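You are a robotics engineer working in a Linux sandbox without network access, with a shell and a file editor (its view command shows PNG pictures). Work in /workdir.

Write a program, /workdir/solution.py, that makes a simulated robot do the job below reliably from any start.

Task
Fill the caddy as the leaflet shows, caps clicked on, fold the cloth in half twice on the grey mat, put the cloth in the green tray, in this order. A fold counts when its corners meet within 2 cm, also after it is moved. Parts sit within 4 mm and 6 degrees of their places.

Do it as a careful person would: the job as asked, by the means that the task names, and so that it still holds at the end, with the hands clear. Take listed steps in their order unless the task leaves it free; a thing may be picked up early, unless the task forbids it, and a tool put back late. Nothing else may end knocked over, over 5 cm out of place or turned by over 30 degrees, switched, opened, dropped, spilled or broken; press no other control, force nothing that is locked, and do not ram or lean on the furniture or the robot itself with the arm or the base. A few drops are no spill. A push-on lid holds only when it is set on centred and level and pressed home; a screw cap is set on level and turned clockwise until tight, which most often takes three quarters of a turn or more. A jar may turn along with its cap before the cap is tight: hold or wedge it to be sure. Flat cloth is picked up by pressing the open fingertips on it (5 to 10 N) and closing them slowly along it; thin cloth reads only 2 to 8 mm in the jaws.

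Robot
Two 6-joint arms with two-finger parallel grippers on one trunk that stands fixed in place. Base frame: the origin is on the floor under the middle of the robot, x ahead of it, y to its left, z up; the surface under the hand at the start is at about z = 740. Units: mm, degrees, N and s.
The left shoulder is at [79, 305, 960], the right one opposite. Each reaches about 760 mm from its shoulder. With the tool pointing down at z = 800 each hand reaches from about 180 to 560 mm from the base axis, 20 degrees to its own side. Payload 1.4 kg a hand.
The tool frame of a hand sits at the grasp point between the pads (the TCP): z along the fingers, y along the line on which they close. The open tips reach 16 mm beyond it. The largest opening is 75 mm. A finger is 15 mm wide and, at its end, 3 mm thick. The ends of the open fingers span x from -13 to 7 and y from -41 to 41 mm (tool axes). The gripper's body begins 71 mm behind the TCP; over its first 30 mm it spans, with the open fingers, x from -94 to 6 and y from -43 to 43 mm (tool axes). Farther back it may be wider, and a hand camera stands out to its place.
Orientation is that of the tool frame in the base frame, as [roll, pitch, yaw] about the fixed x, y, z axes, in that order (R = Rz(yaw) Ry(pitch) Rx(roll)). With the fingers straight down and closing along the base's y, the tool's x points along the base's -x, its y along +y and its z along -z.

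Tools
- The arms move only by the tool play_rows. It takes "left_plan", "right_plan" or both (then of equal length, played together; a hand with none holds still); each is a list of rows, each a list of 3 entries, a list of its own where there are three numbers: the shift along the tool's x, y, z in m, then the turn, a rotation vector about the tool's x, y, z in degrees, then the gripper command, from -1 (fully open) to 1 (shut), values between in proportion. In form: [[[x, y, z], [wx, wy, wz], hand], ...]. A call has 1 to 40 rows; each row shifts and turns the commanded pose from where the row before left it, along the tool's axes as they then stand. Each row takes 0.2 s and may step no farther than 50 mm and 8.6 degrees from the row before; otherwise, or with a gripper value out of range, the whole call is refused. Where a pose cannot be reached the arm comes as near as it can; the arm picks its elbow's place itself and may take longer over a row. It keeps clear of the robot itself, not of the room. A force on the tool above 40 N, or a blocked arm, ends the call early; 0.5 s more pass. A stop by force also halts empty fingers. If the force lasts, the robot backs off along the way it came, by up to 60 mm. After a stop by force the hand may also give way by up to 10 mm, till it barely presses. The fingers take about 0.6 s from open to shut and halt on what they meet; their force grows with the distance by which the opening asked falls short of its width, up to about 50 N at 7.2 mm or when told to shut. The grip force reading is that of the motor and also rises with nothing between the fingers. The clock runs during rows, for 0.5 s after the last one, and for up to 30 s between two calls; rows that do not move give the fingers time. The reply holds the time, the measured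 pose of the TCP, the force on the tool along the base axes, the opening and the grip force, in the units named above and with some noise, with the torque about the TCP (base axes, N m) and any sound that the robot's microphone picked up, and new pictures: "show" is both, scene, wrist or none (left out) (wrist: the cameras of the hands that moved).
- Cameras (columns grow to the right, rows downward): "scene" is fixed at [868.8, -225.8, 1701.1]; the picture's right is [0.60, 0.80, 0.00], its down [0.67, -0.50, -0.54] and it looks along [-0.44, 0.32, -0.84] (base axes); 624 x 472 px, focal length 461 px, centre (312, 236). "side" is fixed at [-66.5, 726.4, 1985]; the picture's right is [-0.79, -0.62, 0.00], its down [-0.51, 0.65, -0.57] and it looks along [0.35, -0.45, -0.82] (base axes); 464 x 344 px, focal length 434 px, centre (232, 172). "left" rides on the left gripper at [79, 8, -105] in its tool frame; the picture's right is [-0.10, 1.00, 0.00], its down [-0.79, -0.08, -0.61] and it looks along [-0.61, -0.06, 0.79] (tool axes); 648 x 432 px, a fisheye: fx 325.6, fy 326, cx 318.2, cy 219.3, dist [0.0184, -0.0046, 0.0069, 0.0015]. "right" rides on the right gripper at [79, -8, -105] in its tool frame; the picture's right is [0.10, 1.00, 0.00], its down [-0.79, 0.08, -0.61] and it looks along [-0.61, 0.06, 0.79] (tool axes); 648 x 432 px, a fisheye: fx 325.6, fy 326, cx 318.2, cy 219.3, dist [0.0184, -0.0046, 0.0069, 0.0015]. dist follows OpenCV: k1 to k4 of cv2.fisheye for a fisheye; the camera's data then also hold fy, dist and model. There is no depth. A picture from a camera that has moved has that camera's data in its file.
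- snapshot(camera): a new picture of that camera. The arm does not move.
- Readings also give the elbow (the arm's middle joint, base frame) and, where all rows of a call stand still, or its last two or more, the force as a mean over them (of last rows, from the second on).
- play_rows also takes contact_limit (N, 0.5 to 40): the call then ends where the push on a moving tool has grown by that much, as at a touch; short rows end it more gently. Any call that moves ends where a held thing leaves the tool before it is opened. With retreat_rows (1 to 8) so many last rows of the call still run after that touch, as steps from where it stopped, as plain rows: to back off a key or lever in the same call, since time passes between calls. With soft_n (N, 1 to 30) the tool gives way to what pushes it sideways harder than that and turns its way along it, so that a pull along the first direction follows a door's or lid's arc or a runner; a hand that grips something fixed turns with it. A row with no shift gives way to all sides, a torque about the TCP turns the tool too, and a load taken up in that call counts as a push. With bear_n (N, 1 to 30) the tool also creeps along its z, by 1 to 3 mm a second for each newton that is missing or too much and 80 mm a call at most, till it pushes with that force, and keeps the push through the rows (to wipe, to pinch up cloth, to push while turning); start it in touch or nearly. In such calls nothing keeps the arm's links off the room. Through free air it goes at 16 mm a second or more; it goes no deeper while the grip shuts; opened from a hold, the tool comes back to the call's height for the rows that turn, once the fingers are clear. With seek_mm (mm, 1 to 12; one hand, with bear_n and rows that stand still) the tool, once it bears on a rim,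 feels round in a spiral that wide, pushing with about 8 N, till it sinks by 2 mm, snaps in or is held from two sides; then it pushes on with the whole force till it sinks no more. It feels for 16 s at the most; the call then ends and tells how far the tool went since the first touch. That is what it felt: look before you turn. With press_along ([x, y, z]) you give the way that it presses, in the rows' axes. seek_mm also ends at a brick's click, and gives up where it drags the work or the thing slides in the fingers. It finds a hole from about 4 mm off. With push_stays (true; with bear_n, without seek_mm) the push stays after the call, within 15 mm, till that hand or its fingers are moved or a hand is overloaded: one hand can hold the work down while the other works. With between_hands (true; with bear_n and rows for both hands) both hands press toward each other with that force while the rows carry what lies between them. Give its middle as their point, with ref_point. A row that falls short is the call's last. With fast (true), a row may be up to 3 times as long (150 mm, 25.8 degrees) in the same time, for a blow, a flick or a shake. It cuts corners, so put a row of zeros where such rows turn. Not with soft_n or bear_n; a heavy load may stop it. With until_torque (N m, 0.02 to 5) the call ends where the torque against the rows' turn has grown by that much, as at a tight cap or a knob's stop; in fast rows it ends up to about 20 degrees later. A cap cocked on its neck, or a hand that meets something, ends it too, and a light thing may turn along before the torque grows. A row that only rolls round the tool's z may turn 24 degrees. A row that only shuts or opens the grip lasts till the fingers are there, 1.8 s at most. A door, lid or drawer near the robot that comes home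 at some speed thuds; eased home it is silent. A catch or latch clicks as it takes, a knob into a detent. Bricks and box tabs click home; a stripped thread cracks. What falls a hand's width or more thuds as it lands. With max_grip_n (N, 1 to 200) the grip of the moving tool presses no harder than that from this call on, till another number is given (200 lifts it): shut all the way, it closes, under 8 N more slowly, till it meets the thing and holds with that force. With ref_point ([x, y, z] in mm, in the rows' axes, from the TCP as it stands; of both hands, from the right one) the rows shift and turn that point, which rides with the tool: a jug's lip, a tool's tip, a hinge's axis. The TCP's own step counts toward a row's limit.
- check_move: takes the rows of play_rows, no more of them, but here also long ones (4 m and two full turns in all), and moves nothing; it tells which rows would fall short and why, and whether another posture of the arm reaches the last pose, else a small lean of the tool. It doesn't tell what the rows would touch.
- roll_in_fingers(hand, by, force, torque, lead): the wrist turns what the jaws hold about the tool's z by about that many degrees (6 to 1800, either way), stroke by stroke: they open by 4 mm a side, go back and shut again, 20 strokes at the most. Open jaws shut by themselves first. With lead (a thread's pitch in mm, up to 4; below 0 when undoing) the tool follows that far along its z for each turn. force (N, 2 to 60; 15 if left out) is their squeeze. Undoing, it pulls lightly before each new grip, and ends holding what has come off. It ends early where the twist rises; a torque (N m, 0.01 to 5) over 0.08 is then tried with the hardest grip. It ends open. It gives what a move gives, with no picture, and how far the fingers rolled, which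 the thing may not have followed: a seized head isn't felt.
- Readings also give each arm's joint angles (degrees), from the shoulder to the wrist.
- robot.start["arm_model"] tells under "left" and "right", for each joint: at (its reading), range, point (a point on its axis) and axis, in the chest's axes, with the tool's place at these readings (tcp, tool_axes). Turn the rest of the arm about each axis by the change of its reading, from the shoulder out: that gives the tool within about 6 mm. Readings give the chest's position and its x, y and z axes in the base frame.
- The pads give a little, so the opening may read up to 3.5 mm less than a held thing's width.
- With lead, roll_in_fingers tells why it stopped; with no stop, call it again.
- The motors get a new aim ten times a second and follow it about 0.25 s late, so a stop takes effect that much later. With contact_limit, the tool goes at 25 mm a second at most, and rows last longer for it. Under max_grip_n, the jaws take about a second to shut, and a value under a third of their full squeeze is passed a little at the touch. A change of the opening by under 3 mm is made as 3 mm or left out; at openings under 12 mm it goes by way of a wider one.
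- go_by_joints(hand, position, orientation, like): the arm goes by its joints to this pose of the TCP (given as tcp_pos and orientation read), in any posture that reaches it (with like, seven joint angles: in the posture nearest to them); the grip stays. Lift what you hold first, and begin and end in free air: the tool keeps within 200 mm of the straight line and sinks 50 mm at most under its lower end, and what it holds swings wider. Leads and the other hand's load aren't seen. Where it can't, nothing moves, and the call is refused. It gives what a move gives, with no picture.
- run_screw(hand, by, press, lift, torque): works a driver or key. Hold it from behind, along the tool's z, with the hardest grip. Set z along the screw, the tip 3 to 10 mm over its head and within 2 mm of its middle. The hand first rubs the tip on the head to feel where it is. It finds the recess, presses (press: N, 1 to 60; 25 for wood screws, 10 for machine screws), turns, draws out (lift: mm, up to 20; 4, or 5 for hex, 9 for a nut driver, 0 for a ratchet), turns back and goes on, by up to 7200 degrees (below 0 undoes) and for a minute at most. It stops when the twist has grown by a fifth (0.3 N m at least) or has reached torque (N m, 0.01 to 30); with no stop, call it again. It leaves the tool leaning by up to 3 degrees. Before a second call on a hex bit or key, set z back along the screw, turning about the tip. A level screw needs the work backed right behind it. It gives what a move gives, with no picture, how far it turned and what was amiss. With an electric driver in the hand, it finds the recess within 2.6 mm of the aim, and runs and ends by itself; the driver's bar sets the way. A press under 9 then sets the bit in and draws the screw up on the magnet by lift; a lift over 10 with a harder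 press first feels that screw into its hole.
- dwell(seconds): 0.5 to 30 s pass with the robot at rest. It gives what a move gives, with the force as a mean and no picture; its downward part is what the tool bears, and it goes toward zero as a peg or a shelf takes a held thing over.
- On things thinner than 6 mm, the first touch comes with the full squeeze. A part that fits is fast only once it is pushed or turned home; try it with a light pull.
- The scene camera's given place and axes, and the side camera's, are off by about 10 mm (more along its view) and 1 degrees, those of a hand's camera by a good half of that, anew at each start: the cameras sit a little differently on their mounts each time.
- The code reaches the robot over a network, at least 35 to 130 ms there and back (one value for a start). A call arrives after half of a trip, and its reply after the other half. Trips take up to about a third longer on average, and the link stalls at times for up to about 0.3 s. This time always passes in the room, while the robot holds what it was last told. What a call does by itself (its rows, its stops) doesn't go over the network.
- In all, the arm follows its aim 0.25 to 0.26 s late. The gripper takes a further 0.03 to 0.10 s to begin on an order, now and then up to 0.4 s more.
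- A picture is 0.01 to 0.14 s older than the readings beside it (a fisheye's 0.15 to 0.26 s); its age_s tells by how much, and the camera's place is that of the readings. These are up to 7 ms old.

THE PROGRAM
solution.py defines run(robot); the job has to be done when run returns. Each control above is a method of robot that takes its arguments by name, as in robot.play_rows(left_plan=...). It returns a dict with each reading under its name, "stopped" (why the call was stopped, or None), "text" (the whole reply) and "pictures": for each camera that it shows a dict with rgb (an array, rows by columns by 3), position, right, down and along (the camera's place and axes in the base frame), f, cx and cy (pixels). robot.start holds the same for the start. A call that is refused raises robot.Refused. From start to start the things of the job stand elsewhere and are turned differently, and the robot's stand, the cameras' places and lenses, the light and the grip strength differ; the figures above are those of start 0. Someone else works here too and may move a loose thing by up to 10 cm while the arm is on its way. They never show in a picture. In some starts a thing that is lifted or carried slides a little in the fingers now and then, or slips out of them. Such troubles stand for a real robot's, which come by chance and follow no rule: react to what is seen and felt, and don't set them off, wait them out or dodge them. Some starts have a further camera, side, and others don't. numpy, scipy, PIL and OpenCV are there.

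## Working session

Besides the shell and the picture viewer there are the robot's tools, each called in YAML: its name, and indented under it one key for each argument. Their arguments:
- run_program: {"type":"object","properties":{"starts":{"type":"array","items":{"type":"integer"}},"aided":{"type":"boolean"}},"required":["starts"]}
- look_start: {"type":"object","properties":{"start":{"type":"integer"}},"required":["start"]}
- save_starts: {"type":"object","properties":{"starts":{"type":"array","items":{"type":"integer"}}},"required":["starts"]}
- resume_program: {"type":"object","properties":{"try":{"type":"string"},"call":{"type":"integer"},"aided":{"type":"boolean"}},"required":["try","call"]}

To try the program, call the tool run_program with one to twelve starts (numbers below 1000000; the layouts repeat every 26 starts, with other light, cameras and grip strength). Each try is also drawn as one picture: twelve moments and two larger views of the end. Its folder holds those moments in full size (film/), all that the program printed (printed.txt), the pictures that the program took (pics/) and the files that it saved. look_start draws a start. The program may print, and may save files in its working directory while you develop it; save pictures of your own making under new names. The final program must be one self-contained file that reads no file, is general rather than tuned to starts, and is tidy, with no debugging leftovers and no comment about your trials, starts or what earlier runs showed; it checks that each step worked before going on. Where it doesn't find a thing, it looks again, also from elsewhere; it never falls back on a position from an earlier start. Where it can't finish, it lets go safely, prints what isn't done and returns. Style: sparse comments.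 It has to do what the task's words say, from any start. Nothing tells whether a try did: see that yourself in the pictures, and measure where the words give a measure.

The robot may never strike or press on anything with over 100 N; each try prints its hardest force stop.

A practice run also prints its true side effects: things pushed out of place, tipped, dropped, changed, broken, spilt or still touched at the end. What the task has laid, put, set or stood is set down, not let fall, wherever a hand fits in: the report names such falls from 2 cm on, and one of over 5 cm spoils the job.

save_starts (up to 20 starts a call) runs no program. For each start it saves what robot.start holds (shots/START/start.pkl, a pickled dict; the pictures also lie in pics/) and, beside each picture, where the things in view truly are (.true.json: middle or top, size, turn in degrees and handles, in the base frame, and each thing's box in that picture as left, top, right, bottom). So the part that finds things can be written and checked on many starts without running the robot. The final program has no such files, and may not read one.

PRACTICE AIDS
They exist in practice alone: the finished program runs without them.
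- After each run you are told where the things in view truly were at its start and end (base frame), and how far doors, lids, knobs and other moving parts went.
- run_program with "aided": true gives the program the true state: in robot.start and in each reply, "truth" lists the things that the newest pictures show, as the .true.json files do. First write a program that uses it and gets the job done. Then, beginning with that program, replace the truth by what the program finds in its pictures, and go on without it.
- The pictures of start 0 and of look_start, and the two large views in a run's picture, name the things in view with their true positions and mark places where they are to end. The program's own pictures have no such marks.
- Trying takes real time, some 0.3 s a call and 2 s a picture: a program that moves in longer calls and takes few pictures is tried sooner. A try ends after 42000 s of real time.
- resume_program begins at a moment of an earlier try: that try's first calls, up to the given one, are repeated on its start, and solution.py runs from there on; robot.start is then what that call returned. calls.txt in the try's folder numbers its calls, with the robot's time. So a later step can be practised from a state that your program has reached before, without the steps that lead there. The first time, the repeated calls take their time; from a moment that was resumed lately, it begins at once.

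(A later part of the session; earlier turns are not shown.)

View /workdir/runs/179_start117/film.png

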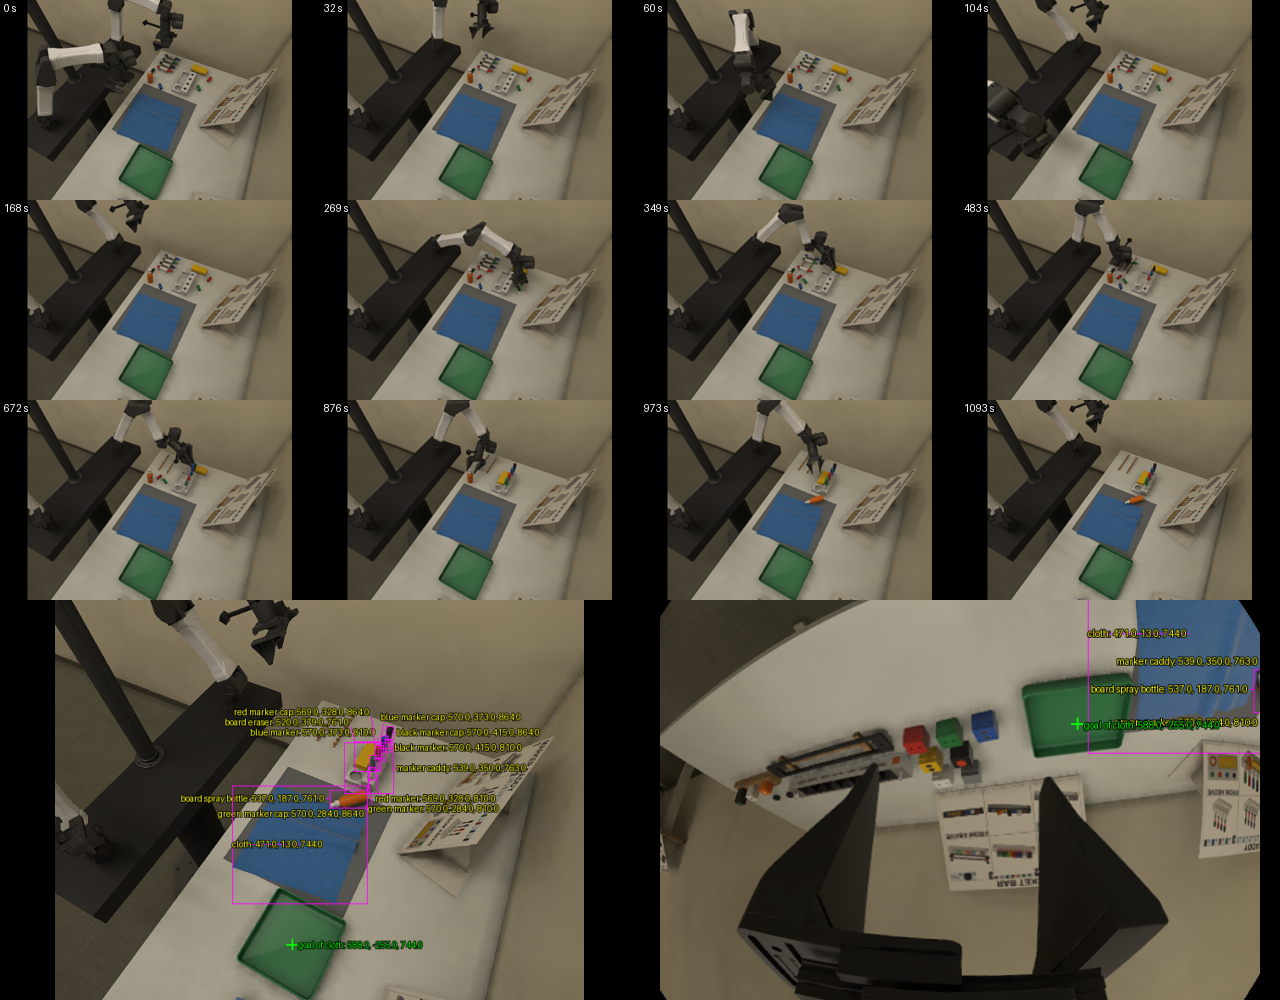

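```bash
cd /workdir && awk '$2>860 && $2<1000' runs/179_start117/calls.txt | awk '{printf "%s:%s ",$1,$2}' | cut -c1-700; echo; python3 - <<'E'
import glob,cv2
from mont import mont
F=sorted(glob.glob('runs/179_start117/pics/*left*.png')+glob.glob('runs/179_start117/pics/*left*.jpg'));print(len(F),[f.split('/')[-1][:4] for f in F[-60:]])
E
sed -n 120,238p src/f_things.py; grep -n "def locate" -A32 src/h_survey.py
```

```text
409:865.0 410:865.9 411:869.7 412:874.3 413:875.1 414:876.4 415:877.6 416:878.4 417:879.2 418:880.8 419:882.2 420:890.6 421:891.4 422:897.3 423:898.1 424:904.0 425:906.2 426:907.0 427:913.2 428:914.0 429:920.1 430:921.9 431:923.1 432:925.6 433:926.4 434:928.9 435:929.7 436:930.6 437:931.4 438:932.2 439:933.0 440:933.9 441:935.1 442:936.3 443:937.5 444:938.9 445:939.9 446:941.1 447:942.5 448:944.3 449:947.0 450:948.0 451:953.7 452:954.5 453:960.0 454:960.8 455:962.5 456:963.3 457:967.4 458:973.1 459:974.1 460:975.8 461:979.4 462:980.5 463:985.0 464:985.8 465:990.7 466:995.3 467:996.1 

109 ['255_', '258_', '260_', '272_', '275_', '278_', '284_', '286_', '292_', '306_', '309_', '312_', '317_', '326_', '329_', '339_', '342_', '346_', '359_', '363_', '366_', '372_', '374_', '389_', '392_', '400_', '402_', '407_', '424_', '427_', '434_', '436_', '440_', '453_', '455_', '457_', '460_', '469_', '474_', '482_', '484_', '486_', '499_', '501_', '503_', '505_', '509_', '512_', '514_', '517_', '519_', '522_', '525_', '528_', '530_', '532_', '534_', '537_', '539_', '542_']
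                terms.append((view, outline[good, 0], uv[good], normal[good], np.minimum(strength[good] / .12, 1)))
                expected += len(outline)
        if expected < 12:
            return pose, -1.
        misses = lambda x: np.concatenate([np.sum((view.pixels((frame * moved(x)).carry(points)) - uv) * normal, 1) + x[6]
                                           for view, points, uv, normal, _ in terms])
        trust, before = np.concatenate([term[-1] for term in terms]), misses(x)
        for leeway in (.6 * reach, .4 * reach, .3 * reach):
            miss = misses(x)
            weight = trust / (1 + (miss / leeway) ** 2) / .7
            J = np.stack([misses(x + 1e-3 * e) - miss for e in np.eye(7)], 1) * weight[:, None] / 1e-3
            x -= np.linalg.solve(J.T @ J + np.diag(spread ** -2), J.T @ (weight * miss) + x / spread ** 2)
        if spare and np.sum(np.abs(misses(x) - before) > .5 * reach) > .2 * expected:
            spare -= 1
        else:
            reaches.pop(0)
    return moved(x), float(np.sum(np.abs(misses(x)) < 1.2) / expected)


def tint(colour, name):
    """How surely pixels have that colour, from 0 to 1; NaN stays."""
    if name == 'black':
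        return np.clip((.48 - colour.max(-1)) * 7, 0, 1) * np.clip((.16 - np.ptp(colour, axis=-1)) * 15, 0, 1)
    if name == 'white':
        return np.clip((colour.min(-1) - .55) * 6, 0, 1) * np.clip((.2 - np.ptp(colour, axis=-1)) * 12, 0, 1)
    hsv = cv2.cvtColor(np.float32(np.nan_to_num(colour)).reshape(-1, 1, 3), cv2.COLOR_RGB2HSV).reshape(colour.shape)
    hue, width = HUES[name]
    return np.clip(3.5 - 3 * np.abs(wrap(hsv[..., 0] - hue)) / width, 0, 1) * np.clip((hsv[..., 1] - .22) * 7, 0, 1) + 0 * colour[..., 0]


def patch(x, y, x0, x1, half):
    return (x >= x0) & (x <= x1) & (np.abs(y) <= half)


def lying(x, y, z, yaw):
    return Pose([x, y, z], rot(2, yaw) @ rot(1, 90))


def guesses(thing, views, grid, filled, quorum, count=3):
    """Likely poses of a thing on the table, from the colours that a quorum of the views shows; filled names the caddy's markers."""
    def evidence(z, name=thing.colour):
        return consensus(tint(grid.layers(views, z), name), 1 - quorum)

    def blob(x0, x1, half, fringe=7):
        return lambda x, y: share(patch(x, y, x0, x1, half)) - .7 * share(
            patch(x, y, x0 - 2 * fringe, x1 + 2 * fringe, half + 2 * fringe) & ~patch(x, y, x0 - fringe, x1 + fringe, half + fringe))

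    def best(terms, yaws, apart=15):
        return [peak[1:] for peak in grid.peaks(*grid.search(terms, yaws), count, apart) if peak[0] > .3]

    if thing.shape is MARKER:
        terms = [(evidence(TABLE + 12), 80, lambda x, y: .4 * share(patch(x, y, -62, -43, 7)) + .4 * share(patch(x, y, 20, 42, 7))
                  + .2 * share(patch(x, y, 42, 58, 4)) - .7 * share(patch(x, y, -34, 12, 8)) - .4 * share(patch(x, y, 48, 64, 14) & (np.abs(y) > 8))),
                 (evidence(TABLE + 14, 'white') - 1, 80, lambda x, y: .4 * share(patch(x, y, -34, 12, 5)))]
        return [lying(x, y, TABLE + 12, yaw) * Pose(-64 * UP) for x, y, yaw in best(terms, np.arange(0, 360, 5))]
    if thing.shape in (CAP, BOTTLE):
        radius, length = (10, CAP_LENGTH) if thing.shape is CAP else (18.25, 80)
        disc = lambda x, y: (share(np.hypot(x, y) < radius) - .5 * share(np.abs(np.hypot(x, y) - radius - 9) < 6)) / 3
        standing = best([(evidence(TABLE + z * length), 40, disc) for z in (.1, .5, .9)], [0])
        fallen = best([(evidence(TABLE + radius), length + 10, blob(-length / 2, length / 2, radius))], np.arange(0, 180, 7.5))
        return [flat(x, y, TABLE) for x, y, _ in standing] + [lying(x, y, TABLE + radius, yaw + flip) * Pose(-length / 2 * UP)
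                                                              for x, y, yaw in fallen for flip in (0, 180)[:1 + (thing.shape is BOTTLE)]]
    if thing.shape is ERASER:
        return [flat(x, y, TABLE, yaw) for x, y, yaw in best([(evidence(TABLE + 30), 90, blob(-55, 55, 22.5, 6))], np.arange(0, 180, 4))]
    if thing.shape is TRAY:
        return [flat(x, y, TABLE, yaw) for x, y, yaw in best([(evidence(TABLE + 18), 190, blob(-101, 101, 101, 14))], np.arange(-45, 45, 5))]
    hole = lambda ink: lambda x, y: share(np.hypot(x - HOLES[ink][0], y) < 8) / 4
    block = lambda x, y: share(patch(x, y, -88, 88, 18) & (np.hypot(wrap(x + 22, 44), y) > 12))
    light = 1.4 * consensus(grid.layers(views, TABLE + 46).min(-1))
    terms = [(evidence(TABLE + 96, ink) - 1 if ink in filled else -light, 80, hole(ink)) for ink in INKS]
    rows = best(terms + [(light, 95, block)], np.arange(0, 360 if filled else 180, 2), 12)
    return [flat(x, y, TABLE, yaw + flip) * Pose([0, -30, 0]) for x, y, yaw in rows for flip in (0, 180)]


def boards(points, chance):
    """Solids for the leaning leaflets, from the points that were measured on them."""
    found = []
    while len(points) >= 8:
        triples = points[chance.integers(len(points), size=(1500, 3))]
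        normals = unit(np.cross(triples[:, 1] - triples[:, 0], triples[:, 2] - triples[:, 0]))
        on = (np.abs(np.sum((points - triples[:, :1]) * normals[:, None], -1)) < 3) & (np.abs(np.abs(normals[:, 2:]) - .5) < .3)
        on &= norm(points - triples[:, :1]) < 480
        on = on[on.sum(1).argmax()]
        if on.sum() < 8:
            break
        middle = points[on].mean(0)
        normal = np.linalg.svd(points[on] - middle)[2][2]
        normal *= np.sign(normal[2])
        level = unit(np.cross(UP, normal))
        face = Pose(middle, np.c_[level, np.cross(normal, level), normal])
        across, foot = (points[on] - middle) @ level, (TABLE - middle[2]) / face.R[2, 1]
        spare = max((440 - np.ptp(across)) / 2, 20)
        found.append(box(across.min() - spare, across.max() + spare, foot, foot + 340, -120, 2).at(face))
        points = points[found[-1].distance(points) > 15]
    return found


def cloth_outline(views, grid, z):
    """Points round the cloth as seen from above, if it lies at that height; and which of them border on the unseen."""
    layers = tint(grid.layers(views, z), 'cloth')
    blue = np.uint8(cv2.GaussianBlur(np.float32(consensus(layers, 1.)), (3, 3), 0) > .5)
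    blue = cv2.morphologyEx(blue, cv2.MORPH_OPEN, np.ones((3, 3), np.uint8))
    contour = max(cv2.findContours(blue, cv2.RETR_EXTERNAL, cv2.CHAIN_APPROX_NONE)[0], key=cv2.contourArea, default=None)
    if contour is None or cv2.contourArea(contour) * grid.step ** 2 < 5000:
        raise Stuck('the cloth was not found')
    unseen = cv2.dilate(np.uint8(np.isnan(layers).all(0)), np.ones((5, 5), np.uint8))
    return grid.corner + grid.step * contour[:, 0, ::-1], unseen[contour[:, 0, 1], contour[:, 0, 0]] > 0


def area(polygon):
    x, y = polygon[..., 0], polygon[..., 1]
    return np.sum(x * np.roll(y, -1, -1) - y * np.roll(x, -1, -1), -1) / 2


def corners_of(outline):
    """The four points of an outline that enclose the most, anticlockwise."""
    hull = cv2.approxPolyDP(cv2.convexHull(np.float32(outline)), 1., True)[:, 0]
    fours = hull[list(combinations(range(len(hull)), 4))]
    return np.float64(fours[area(fours).argmax()])
65:    def locate(self, thing, views, quorum=.6):
66-        """Searches the views for a thing, and again in case most of them have it hidden; tells whether it was found."""
67-        x, y, _ = self.mat.p
68-        grid = Map(x - 300, x + 400, y - 560, y + 60, 4) if thing.shape is TRAY else Map(x - 290, x + 310, y - 150, y + 590, 2)
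69-        contents = [other for other in self.things if thing in (other.base, other.base and other.base.base)]
70-        best, others = (None, .55), self.scenery([thing] + contents)
71-        for guess in guesses(thing, views, grid, [marker.colour for marker in self.markers if marker.base], quorum):
72-            middle = (guess * Pose(thing.shape.middle)).p
73-            near = sorted((view for view in views if view.sees(middle[None])[0]), key=lambda view: norm(view.pose.p - middle))
74-            riders = [solid.at(guess * thing.pose.inv()) for other in contents for solid in other.solids()]
75-            found = fit(thing.shape, guess, near[:6], [10, 10, 3, 1, 1, 10], others=others + riders, about=middle)
76-            if found[1] > best[1] and gap(others, carry_balls(found[0], thing.shape.balls)) > -6:
77-                best = found
78-        if best[0]:
79-            self.shift(thing, best[0])
80-            thing.base = None
81-        return best[0] is not None or quorum > .5 and self.locate(thing, views, .15)
82-
83-    def shift(self, thing, pose):
84-        """Moves a thing, with all that sits in it."""
85-        for other in self.things:
86-            if other.base is thing:
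87-                self.shift(other, pose * thing.pose.inv() * other.pose)
88-        thing.pose = pose
89-
90-    def furnish(self):
91-        self.mat = self.mat * flat(0, 0, 0, -90 * round(bearing(self.mat.R[:, 0]) / 90))
92-        self.caddy, self.tray = Thing('caddy', CADDY), Thing('tray', TRAY, 'green')
93-        self.bottle, self.eraser = Thing('bottle', BOTTLE, 'orange'), Thing('eraser', ERASER, 'yellow')
94-        self.markers = [Thing(ink + ' marker', MARKER, ink) for ink in INKS]
95-        self.caps = [Thing(ink + ' cap', CAP, ink) for ink in INKS]
96-        self.things = [self.tray, self.caddy, self.bottle, self.eraser] + self.markers + self.caps
97-        points = np.array(self.landmarks)
```

```bash
cd /workdir && cat > pm.py <<'E'
import glob,cv2,sys
from mont import mont
d,lo,hi=sys.argv[1],int(sys.argv[2]),int(sys.argv[3]);w=int(sys.argv[4]) if len(sys.argv)>4 else 324
F=[f for f in sorted(glob.glob(f'runs/{d}/pics/*.png')+glob.glob(f'runs/{d}/pics/*.jpg')) if lo<=int(f.split('/')[-1].split('_')[0])<=hi]
mont([cv2.resize(cv2.imread(f),(w,w*2//3),interpolation=cv2.INTER_AREA) for f in F],1296//w,'tmp/a.png',1,[f.split('/')[-1][:-4] for f in F])
E
python3 pm.py 179_start117 455 522
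```

```text
(no output)
```

View /workdir/tmp/a.png

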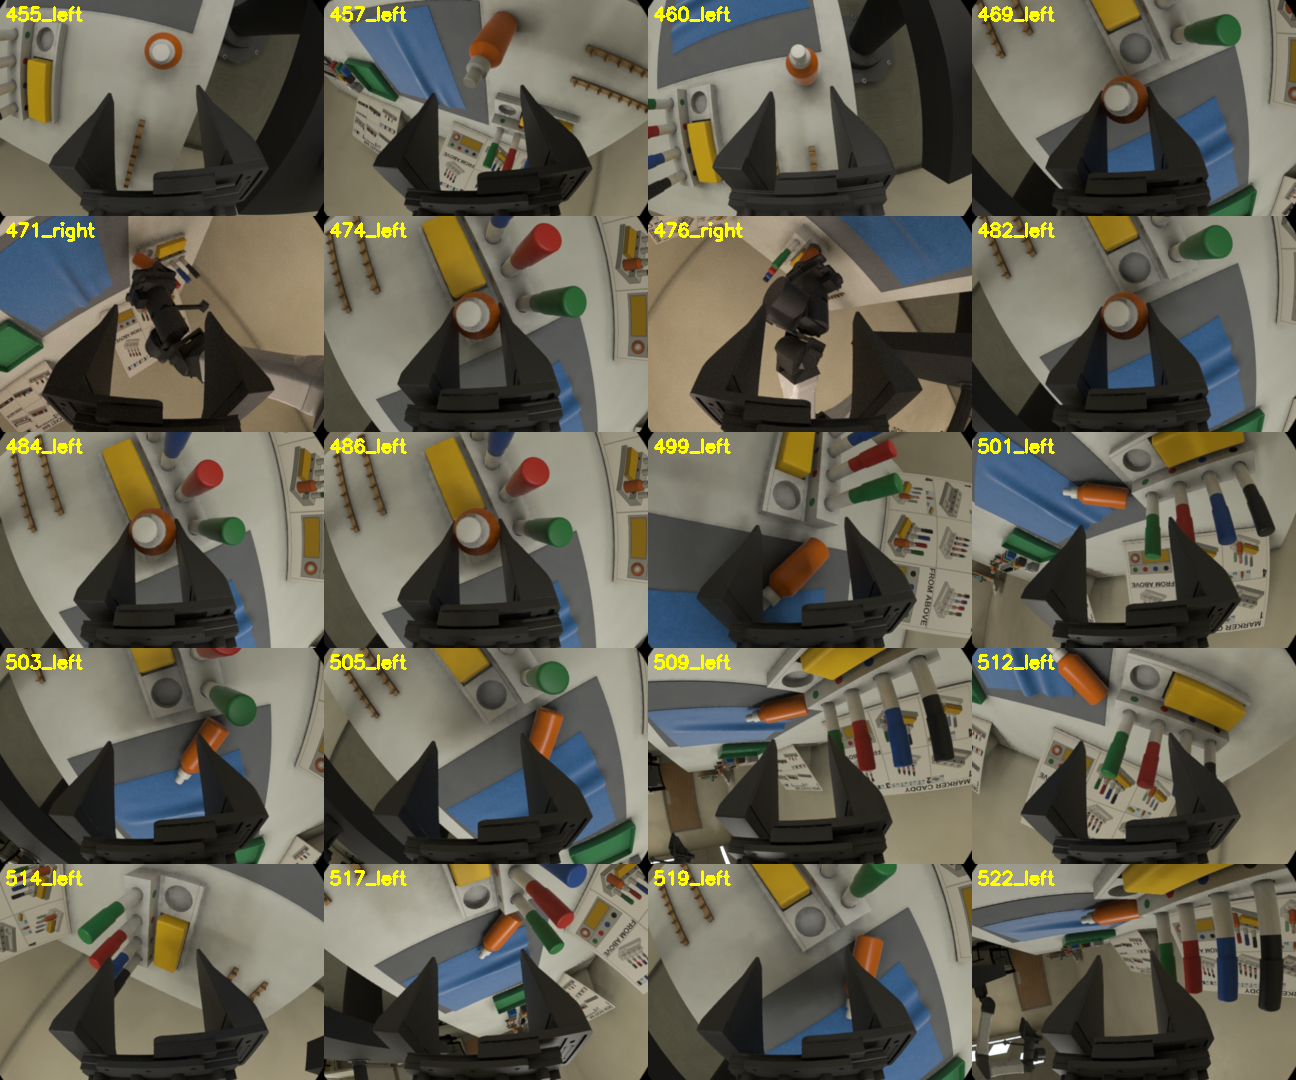

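```bash
cd /workdir && cat > t143.py <<'E'
import sys,glob,re
n=0
for r in sys.argv[1:]:
  for d in sorted(glob.glob(f'runs/{r}_start*')):
    try: T=re.sub(r' +',' ',open(d+'/out.txt',errors='ignore').read())
    except: continue
    m=re.search(r'^bottle 0.*?(^checkpoint \d+ bottle|CLEARED|\Z)',T,re.S|re.M)
    if not m: continue
    n+=1;s=''
    for l in m[0].split('\n'):
        l=l.strip();w=l.split(' ')
        if w[0]=='gripped':s+=' G%s'%w[3][:2]
        if w[0]=='take':s+=' t'+w[3]
        if w[0]=='swing':v=re.findall(r'-?[\d.]+',l.split('tilt')[0]);s+=' sw(%s:%.0f)'%(v[0][:3],float(v[2]))
        if w[0]=='hold':s+=' '+w[1][:3].replace('0.','.')
        if w[0]=='dip':s+='d'
        if w[0]=='lowered':s+='L'
        if w[0]=='STUCK':s+=' STUCK'
    if 'sw' in s or 'STUCK' in s or s.count('d')>3: print(d[5:].replace('_start','.'),s[:260])
print(n)
E
python3 t143.py 163 164 165 166 171 178; cat off.py | head -60; sed -n 1,75p src/d_view.py
```

```text
163.54  t60 STUCK t37 G36 .9 .9 .8dddLL
163.72  t61 G36 STUCK sw(0.7:3) .6L t36 G36 .7 .7 .6 .6 sw(0.9:3) .7 .6dddddd sw(0.9:19) .7 sw(0.9:-8) .7 sw(0.8:-36) .7 .8 sw(0.9:-2) .6 .6 .7 .7 .6dddddd sw(1.0:-2) .8 .8 .8 .7 .8 sw(1.0:-7) .9dddddd sw(0.7:-3) .8 STUCK sw(0.9:0) .7L t48 G36 .9 .9 .9dddLL
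164.66  t61 G36 sw(0.7:-3) .7 STUCK .7L t43 G36 .8 .9 .8dddLL
164.68  t36 STUCK t48 G36 .9 sw(0.6:-1) .8 .9 .7 .8 .8dddLLL sw(0.8:-2) .6 .7 .9 .9 1.0 .9dddLLL sw(0.6:1) .8 sw(0.8:2) .6 sw(0.8:4) .7 .8 .8dddLL
164.76  t66 STUCK t36 G36 sw(0.9:-4) .9 .6dddLL
165.1025  t60 G36 sw(1.0:-4) .6 .7 sw(0.9:0) .5dddLL
165.51  t36 G22 .7 .9 sw(0.8:-4) .9 .9dddLL
166.79  t67 G36 .7 .8 .8dddddLL
166.80  t66 G36 .8 .7 .7dddddLL
166.87  t60 G22 sw(0.9:34) .2 STUCK sw(0.9:3) .4L t28 G22 .9 sw(0.9:-2) .4 sw(0.9:-2) .5 sw(1.0:-3) .5 sw(0.9:1) .4 sw(0.9:1) .4dddddLL STUCK t31 G22 STUCK t68 G22 .9 1.0 1.0dddddd sw(1.0:10) .8 .8dddddLLL sw(0.9:-11) .9 .8 .8 .7 .8 .7ddddLL
178.1014  t63 G22 sw(1.0:9) -1. sw(0.9:-1) -1. -1. sw(0.8:17) -1. STUCK sw(1.0:-29) -1.L t60 G22 sw(1.0:-4) -1. sw(-1.:-36) -1. sw(-1.:-36) -1.dddLLL -1. sw(-1.:-36) -1.dddddd sw(-1.:-36) -1. sw(-1.:-36) -1.dddddd -1. STUCK -1.L t67 G22 sw(1.0:3) -1. -1. sw(-1.:-36) -1
178.1015  t42 G36 .9 .9 .8 .8ddddLL
178.1020  t18 G36 STUCK sw(0.9:1) .6L t19 G36 .8 sw(0.9:1) .5 .6 sw(0.9:2) .6 sw(1.0:1) .5 sw(1.0:-1) .5dddLL
52
from lib import *
import pickle,glob,sys,time
from mont import mont
import camlib
np.set_printoptions(precision=2,suppress=True,linewidth=170)
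def load(f):
    f=open(f,'rb');L=[]
    while True:
        try:L.append(pickle.load(f))
        except EOFError:return L
def start_of(d):
    st=load(d+'/log.pkl')[0][3]
    for p in st['pictures'].values(): p['rgb']=cv2.imdecode(p['png'],1)
    return st
def survey(d,side,sel=slice(None)):
    arm=Arm(side,start_of(d));V=[]
    for s,q,o,rgb in pickle.load(open(d+'/survey.pkl','rb'))[0]:
        if s==side: arm.q,arm.opening=q,o;V.append(View(arm,rgb))
    return arm,V[sel]
def cal(s,side='left'): return pickle.load(open(f'tmp/cal_{s}_{side}.pkl','rb'))
def to_world(mat,T):
    m=T['grey mat']['top'];return mat*flat(m[0],m[1],MAT).inv()
def bench(run,tag='cal',cls=None):
    f=sorted(glob.glob(f'/workdir/runs/{run}/ck_*_{tag}_*.pkl'),key=lambda f:int(f.split('ck_')[1].split('_')[0]))[-1]
    cls=cls or globals().get('Job') or Survey
    b=cls.__new__(cls);b.__dict__.update(undump(f));return modern(b) if int(run[:3])<165 else b
def ortho(views,x0,x1,y0,y1,step,z=742):
    g=Map(x0,x1,y0,y1,step);L=g.layers(views,z)
    im=np.stack([consensus(L[...,k]) for k in (2,1,0)],-1)
    return np.ascontiguousarray(np.uint8(np.clip(im[::-1,::-1]*220,0,255))),lambda p:(int((y1-p[1])/step),int((x1-p[0])/step))
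def replay(run,b,call):
    """puts the bench in its state at a look of a run; returns the view"""
    d=f'/workdir/runs/{run}';L=[(n,r) for n,name,kw,r in load(d+'/log.pkl') if name!='start' and r['pictures']]
    side=[c for n,r in L if n==call for c in r['pictures']][0];k=[n for n,r in L if side in r['pictures']].index(call)
    f=sorted(glob.glob(f'{d}/pics/*_{side}.png'),key=lambda f:int(f.split('/')[-1].split('_')[0]));f=f[len(f)-sum(side in r['pictures'] for n,r in L)+k]
    arm=getattr(b,side);arm.read(dict(L)[call])
    if glob.glob(d+'/states.pkl'):
        n,_,A,T,b.true_cloth=[s for s in load(d+'/states.pkl') if s[0]==call][0];by={t.name:t for t in b.things}
        for a,(q,o,held,hold) in zip(b.arms,A): a.q,a.opening,a.held,a.hold=q,o,by.get(held),hold and Pose(*hold)
        for name,(p,R,base) in T.items(): by[name].pose,by[name].base=Pose(p,R),by.get(base)
    return View(arm,cv2.imread(f)[...,::-1].copy())
def modern(b):
    """turns a bench calibrated with the old rigid model into the new one"""
    for a in b.arms:
        s,w=drift(a.offsets);f=SHOULDER[a.side];a.base=a.base*(Pose(f+s,turn(np.degrees(w)))*Pose(-f)).inv()
    return b
class Lens:
    """A hand's fisheye camera."""

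    def __init__(self, picture):
        self.K = np.array([picture['f'], picture['fy'], picture['cx'], picture['cy']], float)
        self.dist = np.r_[np.array(picture['dist'], float)[::-1], 1.]
        self.size = picture['rgb'].shape[:2]
        self.cast, self.level = np.ones(3, np.float32), 170.

    def pixels(self, X):
        r = np.maximum(np.hypot(X[..., 0], X[..., 1]), 1e-9)
        angle = np.minimum(np.arctan2(r, X[..., 2]), 1.6)
        return self.K[2:] + self.K[:2] * X[..., :2] * (angle * np.polyval(self.dist, angle ** 2) / r)[..., None]

    def rays(self, uv):
        xy = (uv - self.K[2:]) / self.K[:2]
        angle = bent = np.maximum(norm(xy), 1e-9)
        for _ in range(6):
            angle = bent / np.polyval(self.dist, angle ** 2)
        return np.concatenate([xy * (np.sin(angle) / bent)[..., None], np.cos(angle)[..., None]], -1)


def sample(image, uv):
    flat_ = uv.reshape(-1, 2).astype(np.float32)
    padded = np.r_[flat_, np.zeros((-len(flat_) % 512 + 512, 2), np.float32)].reshape(-1, 512, 2)
    values = cv2.remap(image, padded, None, cv2.INTER_LINEAR)
    return values.reshape((-1,) + image.shape[2:])[:len(flat_)].reshape(uv.shape[:-1] + image.shape[2:])


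class View:
    """A picture from a hand's camera, with the arm's state when it was taken."""

    def __init__(self, arm, rgb):
        self.arm, self.lens, self.rgb = arm, arm.lens, rgb
        self.q, self.opening = arm.q.copy(), arm.opening
        self.update()

    def update(self):
        self.tool = self.arm.tool(self.q)
        self.pose = self.tool * self.arm.mount

    def pixels(self, points):
        return self.lens.pixels((points - self.pose.p) @ self.pose.R)

    def ground(self, uv, z):
        ray = self.lens.rays(np.asarray(uv, float)) @ self.pose.R.T
        return self.pose.p + ray * ((z - self.pose.p[2]) / np.minimum(ray[..., 2:], -1e-3))

    @cached_property
    def clear(self):
        """The pixels that the hand leaves free."""
        covered = np.zeros(self.lens.size, np.uint8)
        body = np.concatenate([along([[x, -60, -68], [x, 60, -68]], 10) for x in (10, -94)])
        for part in [finger_points(self.opening, sign, 4) for sign in (-1, 1)] + [body]:
            uv = self.lens.pixels(self.arm.mount.inv().carry(part))
            cv2.fillConvexPoly(covered, cv2.convexHull(np.round(uv).astype(np.int32)), 1)
        v, u = np.indices(covered.shape)
        covered[(np.hypot(u - self.lens.K[2], v - self.lens.K[3]) > 350) | (v > 395)] = 1
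        return 1 - cv2.dilate(covered, np.ones((9, 9), np.uint8), borderValue=1)

    def sees(self, points):
        return sample(self.clear, self.pixels(points)) > 0

    def white(self):
        """The colour of the brightest part of the table in view."""
        grid = np.stack(np.meshgrid(np.arange(0, self.lens.size[1], 4), np.arange(0, self.lens.size[0], 4)), -1)
        spots = self.ground(grid, TABLE)
        values = self.rgb[::4, ::4][(self.clear[::4, ::4] > 0) & (norm(spots - self.pose.p) < 900)].astype(np.float32)
        if len(values) < 100:
            return self.lens.level * self.lens.cast
        level = (values / self.lens.cast).min(1)
        return np.median(values[level >= np.percentile(level, 85)], 0)

    @cached_property
    def colour(self):
```

```bash
cd /workdir && sed -n 75,125p src/d_view.py; cat src/b_shapes.py | sed -n 1,109p | grep -v "^$" | head -100; for s in 163_start54 164_start68 164_start76 163_start72 164_start66 178_start1020; do ./lg.sh $s '^bottle 0' 9 | sed 's/refit//g' | grep -o "^.*STUCK[^;]*" | cut -c1-520; done
```

```text
    def colour(self):
        """The picture scaled so that the table is about 1, 1, 1."""
        level = max((self.white() / self.lens.cast).max(), .65 * self.lens.level)
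        return (self.rgb / (self.lens.cast * level)).astype(np.float32)

    @cached_property
    def dullness(self):
        """Low on all that is dark or coloured."""
        return cv2.GaussianBlur(self.colour ** 1.5, (0, 0), .6).min(2)

    @cached_property
    def pallor(self):
        """Low on yellow alone."""
        red, green, blue = cv2.split(cv2.GaussianBlur(self.colour, (0, 0), .9))
        return 1 - .9 * (np.minimum(red, green) - blue) / (red + .5)

    def edges(self, outline, reach, contrast='dullness'):
        """Looks for each point of an outline (point, tangent, way to the brighter side) across the edge."""
        points = outline[:, 0]
        uv = self.pixels(points)
        tangent = unit(self.pixels(points + .1 * outline[:, 1]) - uv)
        normal = tangent[:, ::-1] * [1, -1]
        normal *= np.sign(np.sum(normal * (self.pixels(points + .1 * outline[:, 2]) - uv), 1))[:, None]
        steps = np.arange(-reach - 1.5, reach + 1.6, .5)
        lines = uv[:, None] + steps[:, None] * normal[:, None]
        profile = sum(sample(getattr(self, contrast), lines + k * tangent[:, None]) for k in (-1, 0, 1)) / 3
        free = sample(self.clear, lines)
        slope = (profile[:, 4:] - profile[:, :-4]) * free[:, 4:] * free[:, :-4]
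        rows = np.arange(len(uv))
        peaks = (slope[:, 1:-1] >= slope[:, 2:]) & (slope[:, 1:-1] > slope[:, :-2])
        best = 1 + (peaks * slope[:, 1:-1] / (1 + (steps[3:-3] / reach) ** 2)).argmax(1)
        before, top, after = (slope[rows, best + k] for k in (-1, 0, 1))
        offset = steps[best + 2] + .5 * np.clip((after - before) / np.maximum(4 * top - 2 * before - 2 * after, 1e-6), -.5, .5)
        return uv + offset[:, None] * normal, normal, top * peaks[rows, best - 1] / (profile[rows, best + 4] + .3)


def rim(corners, step, bright=1.):
    """Outline of a level, anticlockwise polygon; brighter outside, or inside."""
    corners = np.asarray(corners, float)
    parts = []
    for a, b in zip(corners, np.roll(corners, -1, 0)):
        n = max(int(norm(b - a) / step), 1)
        points = a + (b - a) * ((np.arange(n) + .5) / n)[:, None]
        parts.append(np.stack(np.broadcast_arrays(points, unit(b - a), bright * np.cross(unit(b - a), UP)), 1))
    return np.concatenate(parts)


def rectangle(x0, x1, y0, y1, z):
    return np.array([[x0, y0, z], [x1, y0, z], [x1, y1, z], [x0, y1, z]], float)


TABLE = 740.
MAT, MAT_HALF = 742., 190.
MOUNT = {'left': (np.array([79.08, 8.75, -105.33]), rot(2, 95.58) @ rot(0, -37.76)),
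         'right': (np.array([79.07, -6.61, -105.26]), rot(2, 84.4) @ rot(0, -37.74))}
FINGER = np.array([[7, 16], [-5.5, 16], [-62, -38], [-88, -49], [-88, -70], [7, -70.]])
class Pose:
    """A rigid placement, or an array of them."""
    def __init__(self, p=(0., 0., 0.), R=np.eye(3)):
        self.p, self.R = np.array(p, float), np.array(R, float)
    def __mul__(self, other):
        return Pose(self.p + (self.R @ other.p[..., None])[..., 0], self.R @ other.R)
    def __getitem__(self, index):
        shape = np.broadcast_shapes(self.p.shape[:-1], self.R.shape[:-2])
        return Pose(np.broadcast_to(self.p, shape + (3,))[index], np.broadcast_to(self.R, shape + (3, 3))[index])
    def __iter__(self):
        return (self[k] for k in range(len(self[...].p)))
    def inv(self):
        back = np.swapaxes(self.R, -1, -2)
        return Pose(-(back @ self.p[..., None])[..., 0], back)
    def carry(self, points):
        return points @ np.swapaxes(self.R, -1, -2) + self.p[..., None, :]
    def shifted(self, v):
        return Pose(self.p + v, self.R)
    def toward(self, other, t):
        t = np.asarray(t, float)[..., None]
        return Pose(self.p + t * (other.p - self.p), self.R @ turn(t * turn_of(self.R.T @ other.R)))
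def flat(x, y, z, yaw=0.):
    return Pose([x, y, z], rot(2, yaw))
class Solid:
    """A box, or a cylinder about z, given by its half sizes; a pad rounds it off all round."""
    def __init__(self, pose, half, round_=False, pad=0.):
        self.pose, self.half, self.round, self.pad = pose, np.array(half, float), round_, pad
    def at(self, pose):
        return Solid(pose * self.pose, self.half, self.round, self.pad)
    def bottom(self):
        x, y, z = np.abs(self.pose.R[2]) * self.half
        return self.pose.p[2] - z - (np.hypot(x, y) if self.round else x + y)
    def distance(self, points):
        d = np.abs((points - self.pose.p) @ self.pose.R)
        if self.round:
            a, b = np.hypot(d[..., 0], d[..., 1]) - self.half[0], d[..., 2] - self.half[2]
            return np.hypot(np.maximum(a, 0), np.maximum(b, 0)) + np.minimum(np.maximum(a, b), 0)
        d -= self.half
        return norm(np.maximum(d, 0)) + np.minimum(d.max(-1), 0)
def box(x0, x1, y0, y1, z0, z1):
    low, high = np.array([x0, y0, z0], float), np.array([x1, y1, z1], float)
    return Solid(Pose((low + high) / 2), (high - low) / 2)
def rod(z0, z1, radius):
    return Solid(Pose([0, 0, (z0 + z1) / 2]), [radius, radius, (z1 - z0) / 2], True)
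def gap(solids, balls, cap=30.):
    """Least distance, up to cap, from balls (..., n, 4: centre and radius) to solids."""
    points = balls.reshape(-1, 4)
    least, (x, y, z, radius) = np.full(len(points), cap), np.ascontiguousarray(points.T)
    for solid in solids:
        reach, near = np.abs(solid.pose.R) @ solid.half + solid.pad + cap, np.arange(len(points))
        for axis, values in ((2, z), (0, x), (1, y)):
            near = near[np.abs(values[near] - solid.pose.p[axis]) < reach[axis] + radius[near]]
        least[near] = np.minimum(least[near], solid.distance(points[near, :3]) - solid.pad - radius[near])
    return least.reshape(balls.shape[:-1]).min(-1)
def along(corners, step, closed=True):
    """Points at most step apart along a polygon."""
    corners = np.asarray(corners, float)
    ends = np.roll(corners, -1, 0) if closed else corners[1:]
    return np.concatenate([np.linspace(a, b, int(norm(b - a) / step) + 1, endpoint=False) for a, b in zip(corners, ends)])
def finger_points(opening, sign, step):
    rim = along(FINGER, step)
    plate = np.r_[rim, [[0, 0], [-8, -12], [-8, -30], [-25, -30], [-8, -50], [-35, -50], [-60, -55]]]
    thick = np.interp(plate[:, 1], [-57, -5, 16], [27, 6, 2.8])
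    return np.concatenate([np.c_[plate[:, 0], sign * (opening / 2 + t), plate[:, 1]] for t in (0 * thick, thick)])
def hand_balls(side, opening):
    fingers = np.concatenate([finger_points(opening, sign, 9) for sign in (-1, 1)])
    body = [[x, y, -86, 17] for x in (-80, -56, -32, -8) for y in (-30, 0, 30)]
    camera = [[*(MOUNT[side][0] - [x, 0, 0]), r] for x, r in ((0, 18), (25, 10), (45, 10), (65, 10))]
    return np.r_[np.c_[fingers, np.zeros(len(fingers))], body, camera, [[-44, 0, -125, 44]]]
def carry_balls(pose, balls):
    centres = pose.carry(balls[:, :3])
    return np.concatenate([centres, np.broadcast_to(balls[:, 3:], centres.shape[:-1] + (1,))], -1)
bottle 0 4;  bottle 0.65 moved [-1.7 -0.8 -0] err [-1.5 -0.8 0.8] tilt 0; take left tilt 60 q5 39 q6 -29 cost 7 True;  bottle 0.46 moved [5.7 2.9 -0.4] err [4.2 2.1 0.4] tilt 0; STUCK the bottle has moved 9
bottle 0 369;  bottle 0.84 moved [0.6 -0.5 -0.2] err [-0.5 -0.1 -0.2] tilt 0; take left tilt 36 q5 -33 q6 -61 cost 7 True;  bottle 0.15 moved [-1.9 -9.6 0.1] err [-2.4 -9.7 -0.1] tilt 0; STUCK the bottle has moved 374
bottle 0 356;  bottle 0.85 moved [-1.6 -0.1 -0.1] err [-1.3 0.7 1] tilt 0; take left tilt 66 q5 64 q6 -68 cost 9 True;  bottle 0.74 moved [1.6 2.3 -0.7] err [0.2 3 0.4] tilt 0; STUCK a straight move is out of reach 361
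bottle 0 79;  bottle -1.00 moved [0 0 0] err [-0.9 0.9 2.4] tilt 0;  bottle 0.17 moved [4.9 -1.1 -0.4] err [361.3 33.7 -40.9] tilt 0;  bottle 0.07 moved [-13.4 7 -0.1] err [343 41.7 -40.6] tilt 0;  bottle 0.96 moved [0.6 -0.1 -0] err [-0.2 0.5 1.1] tilt 0; take left tilt 61 q5 54 q6 -55 cost 7 True;  bottle 0.88 moved [2.9 1.3 -1.4] err [2.7 1.8 -0.3] tilt 0; gripped 36.6 of 36.5 miss [-0.4 -1.1 -0]; STUCK stopped in row 4 (left hand): the held thing left the tool
bottle 0 407;  bottle 1.00 moved [-1.1 -0.6 0] err [-1.4 0.4 1.2] tilt 0; take left tilt 18 q5 11 q6 -42 cost 11 True;  bottle 1.00 moved [0.8 -0.1 0.3] err [-0.6 0.2 1.5] tilt 0; gripped 36.1 of 36.5 miss [0.1 -1.1 -1]; STUCK stopped in row 4 (left hand): the held thing left the tool
```

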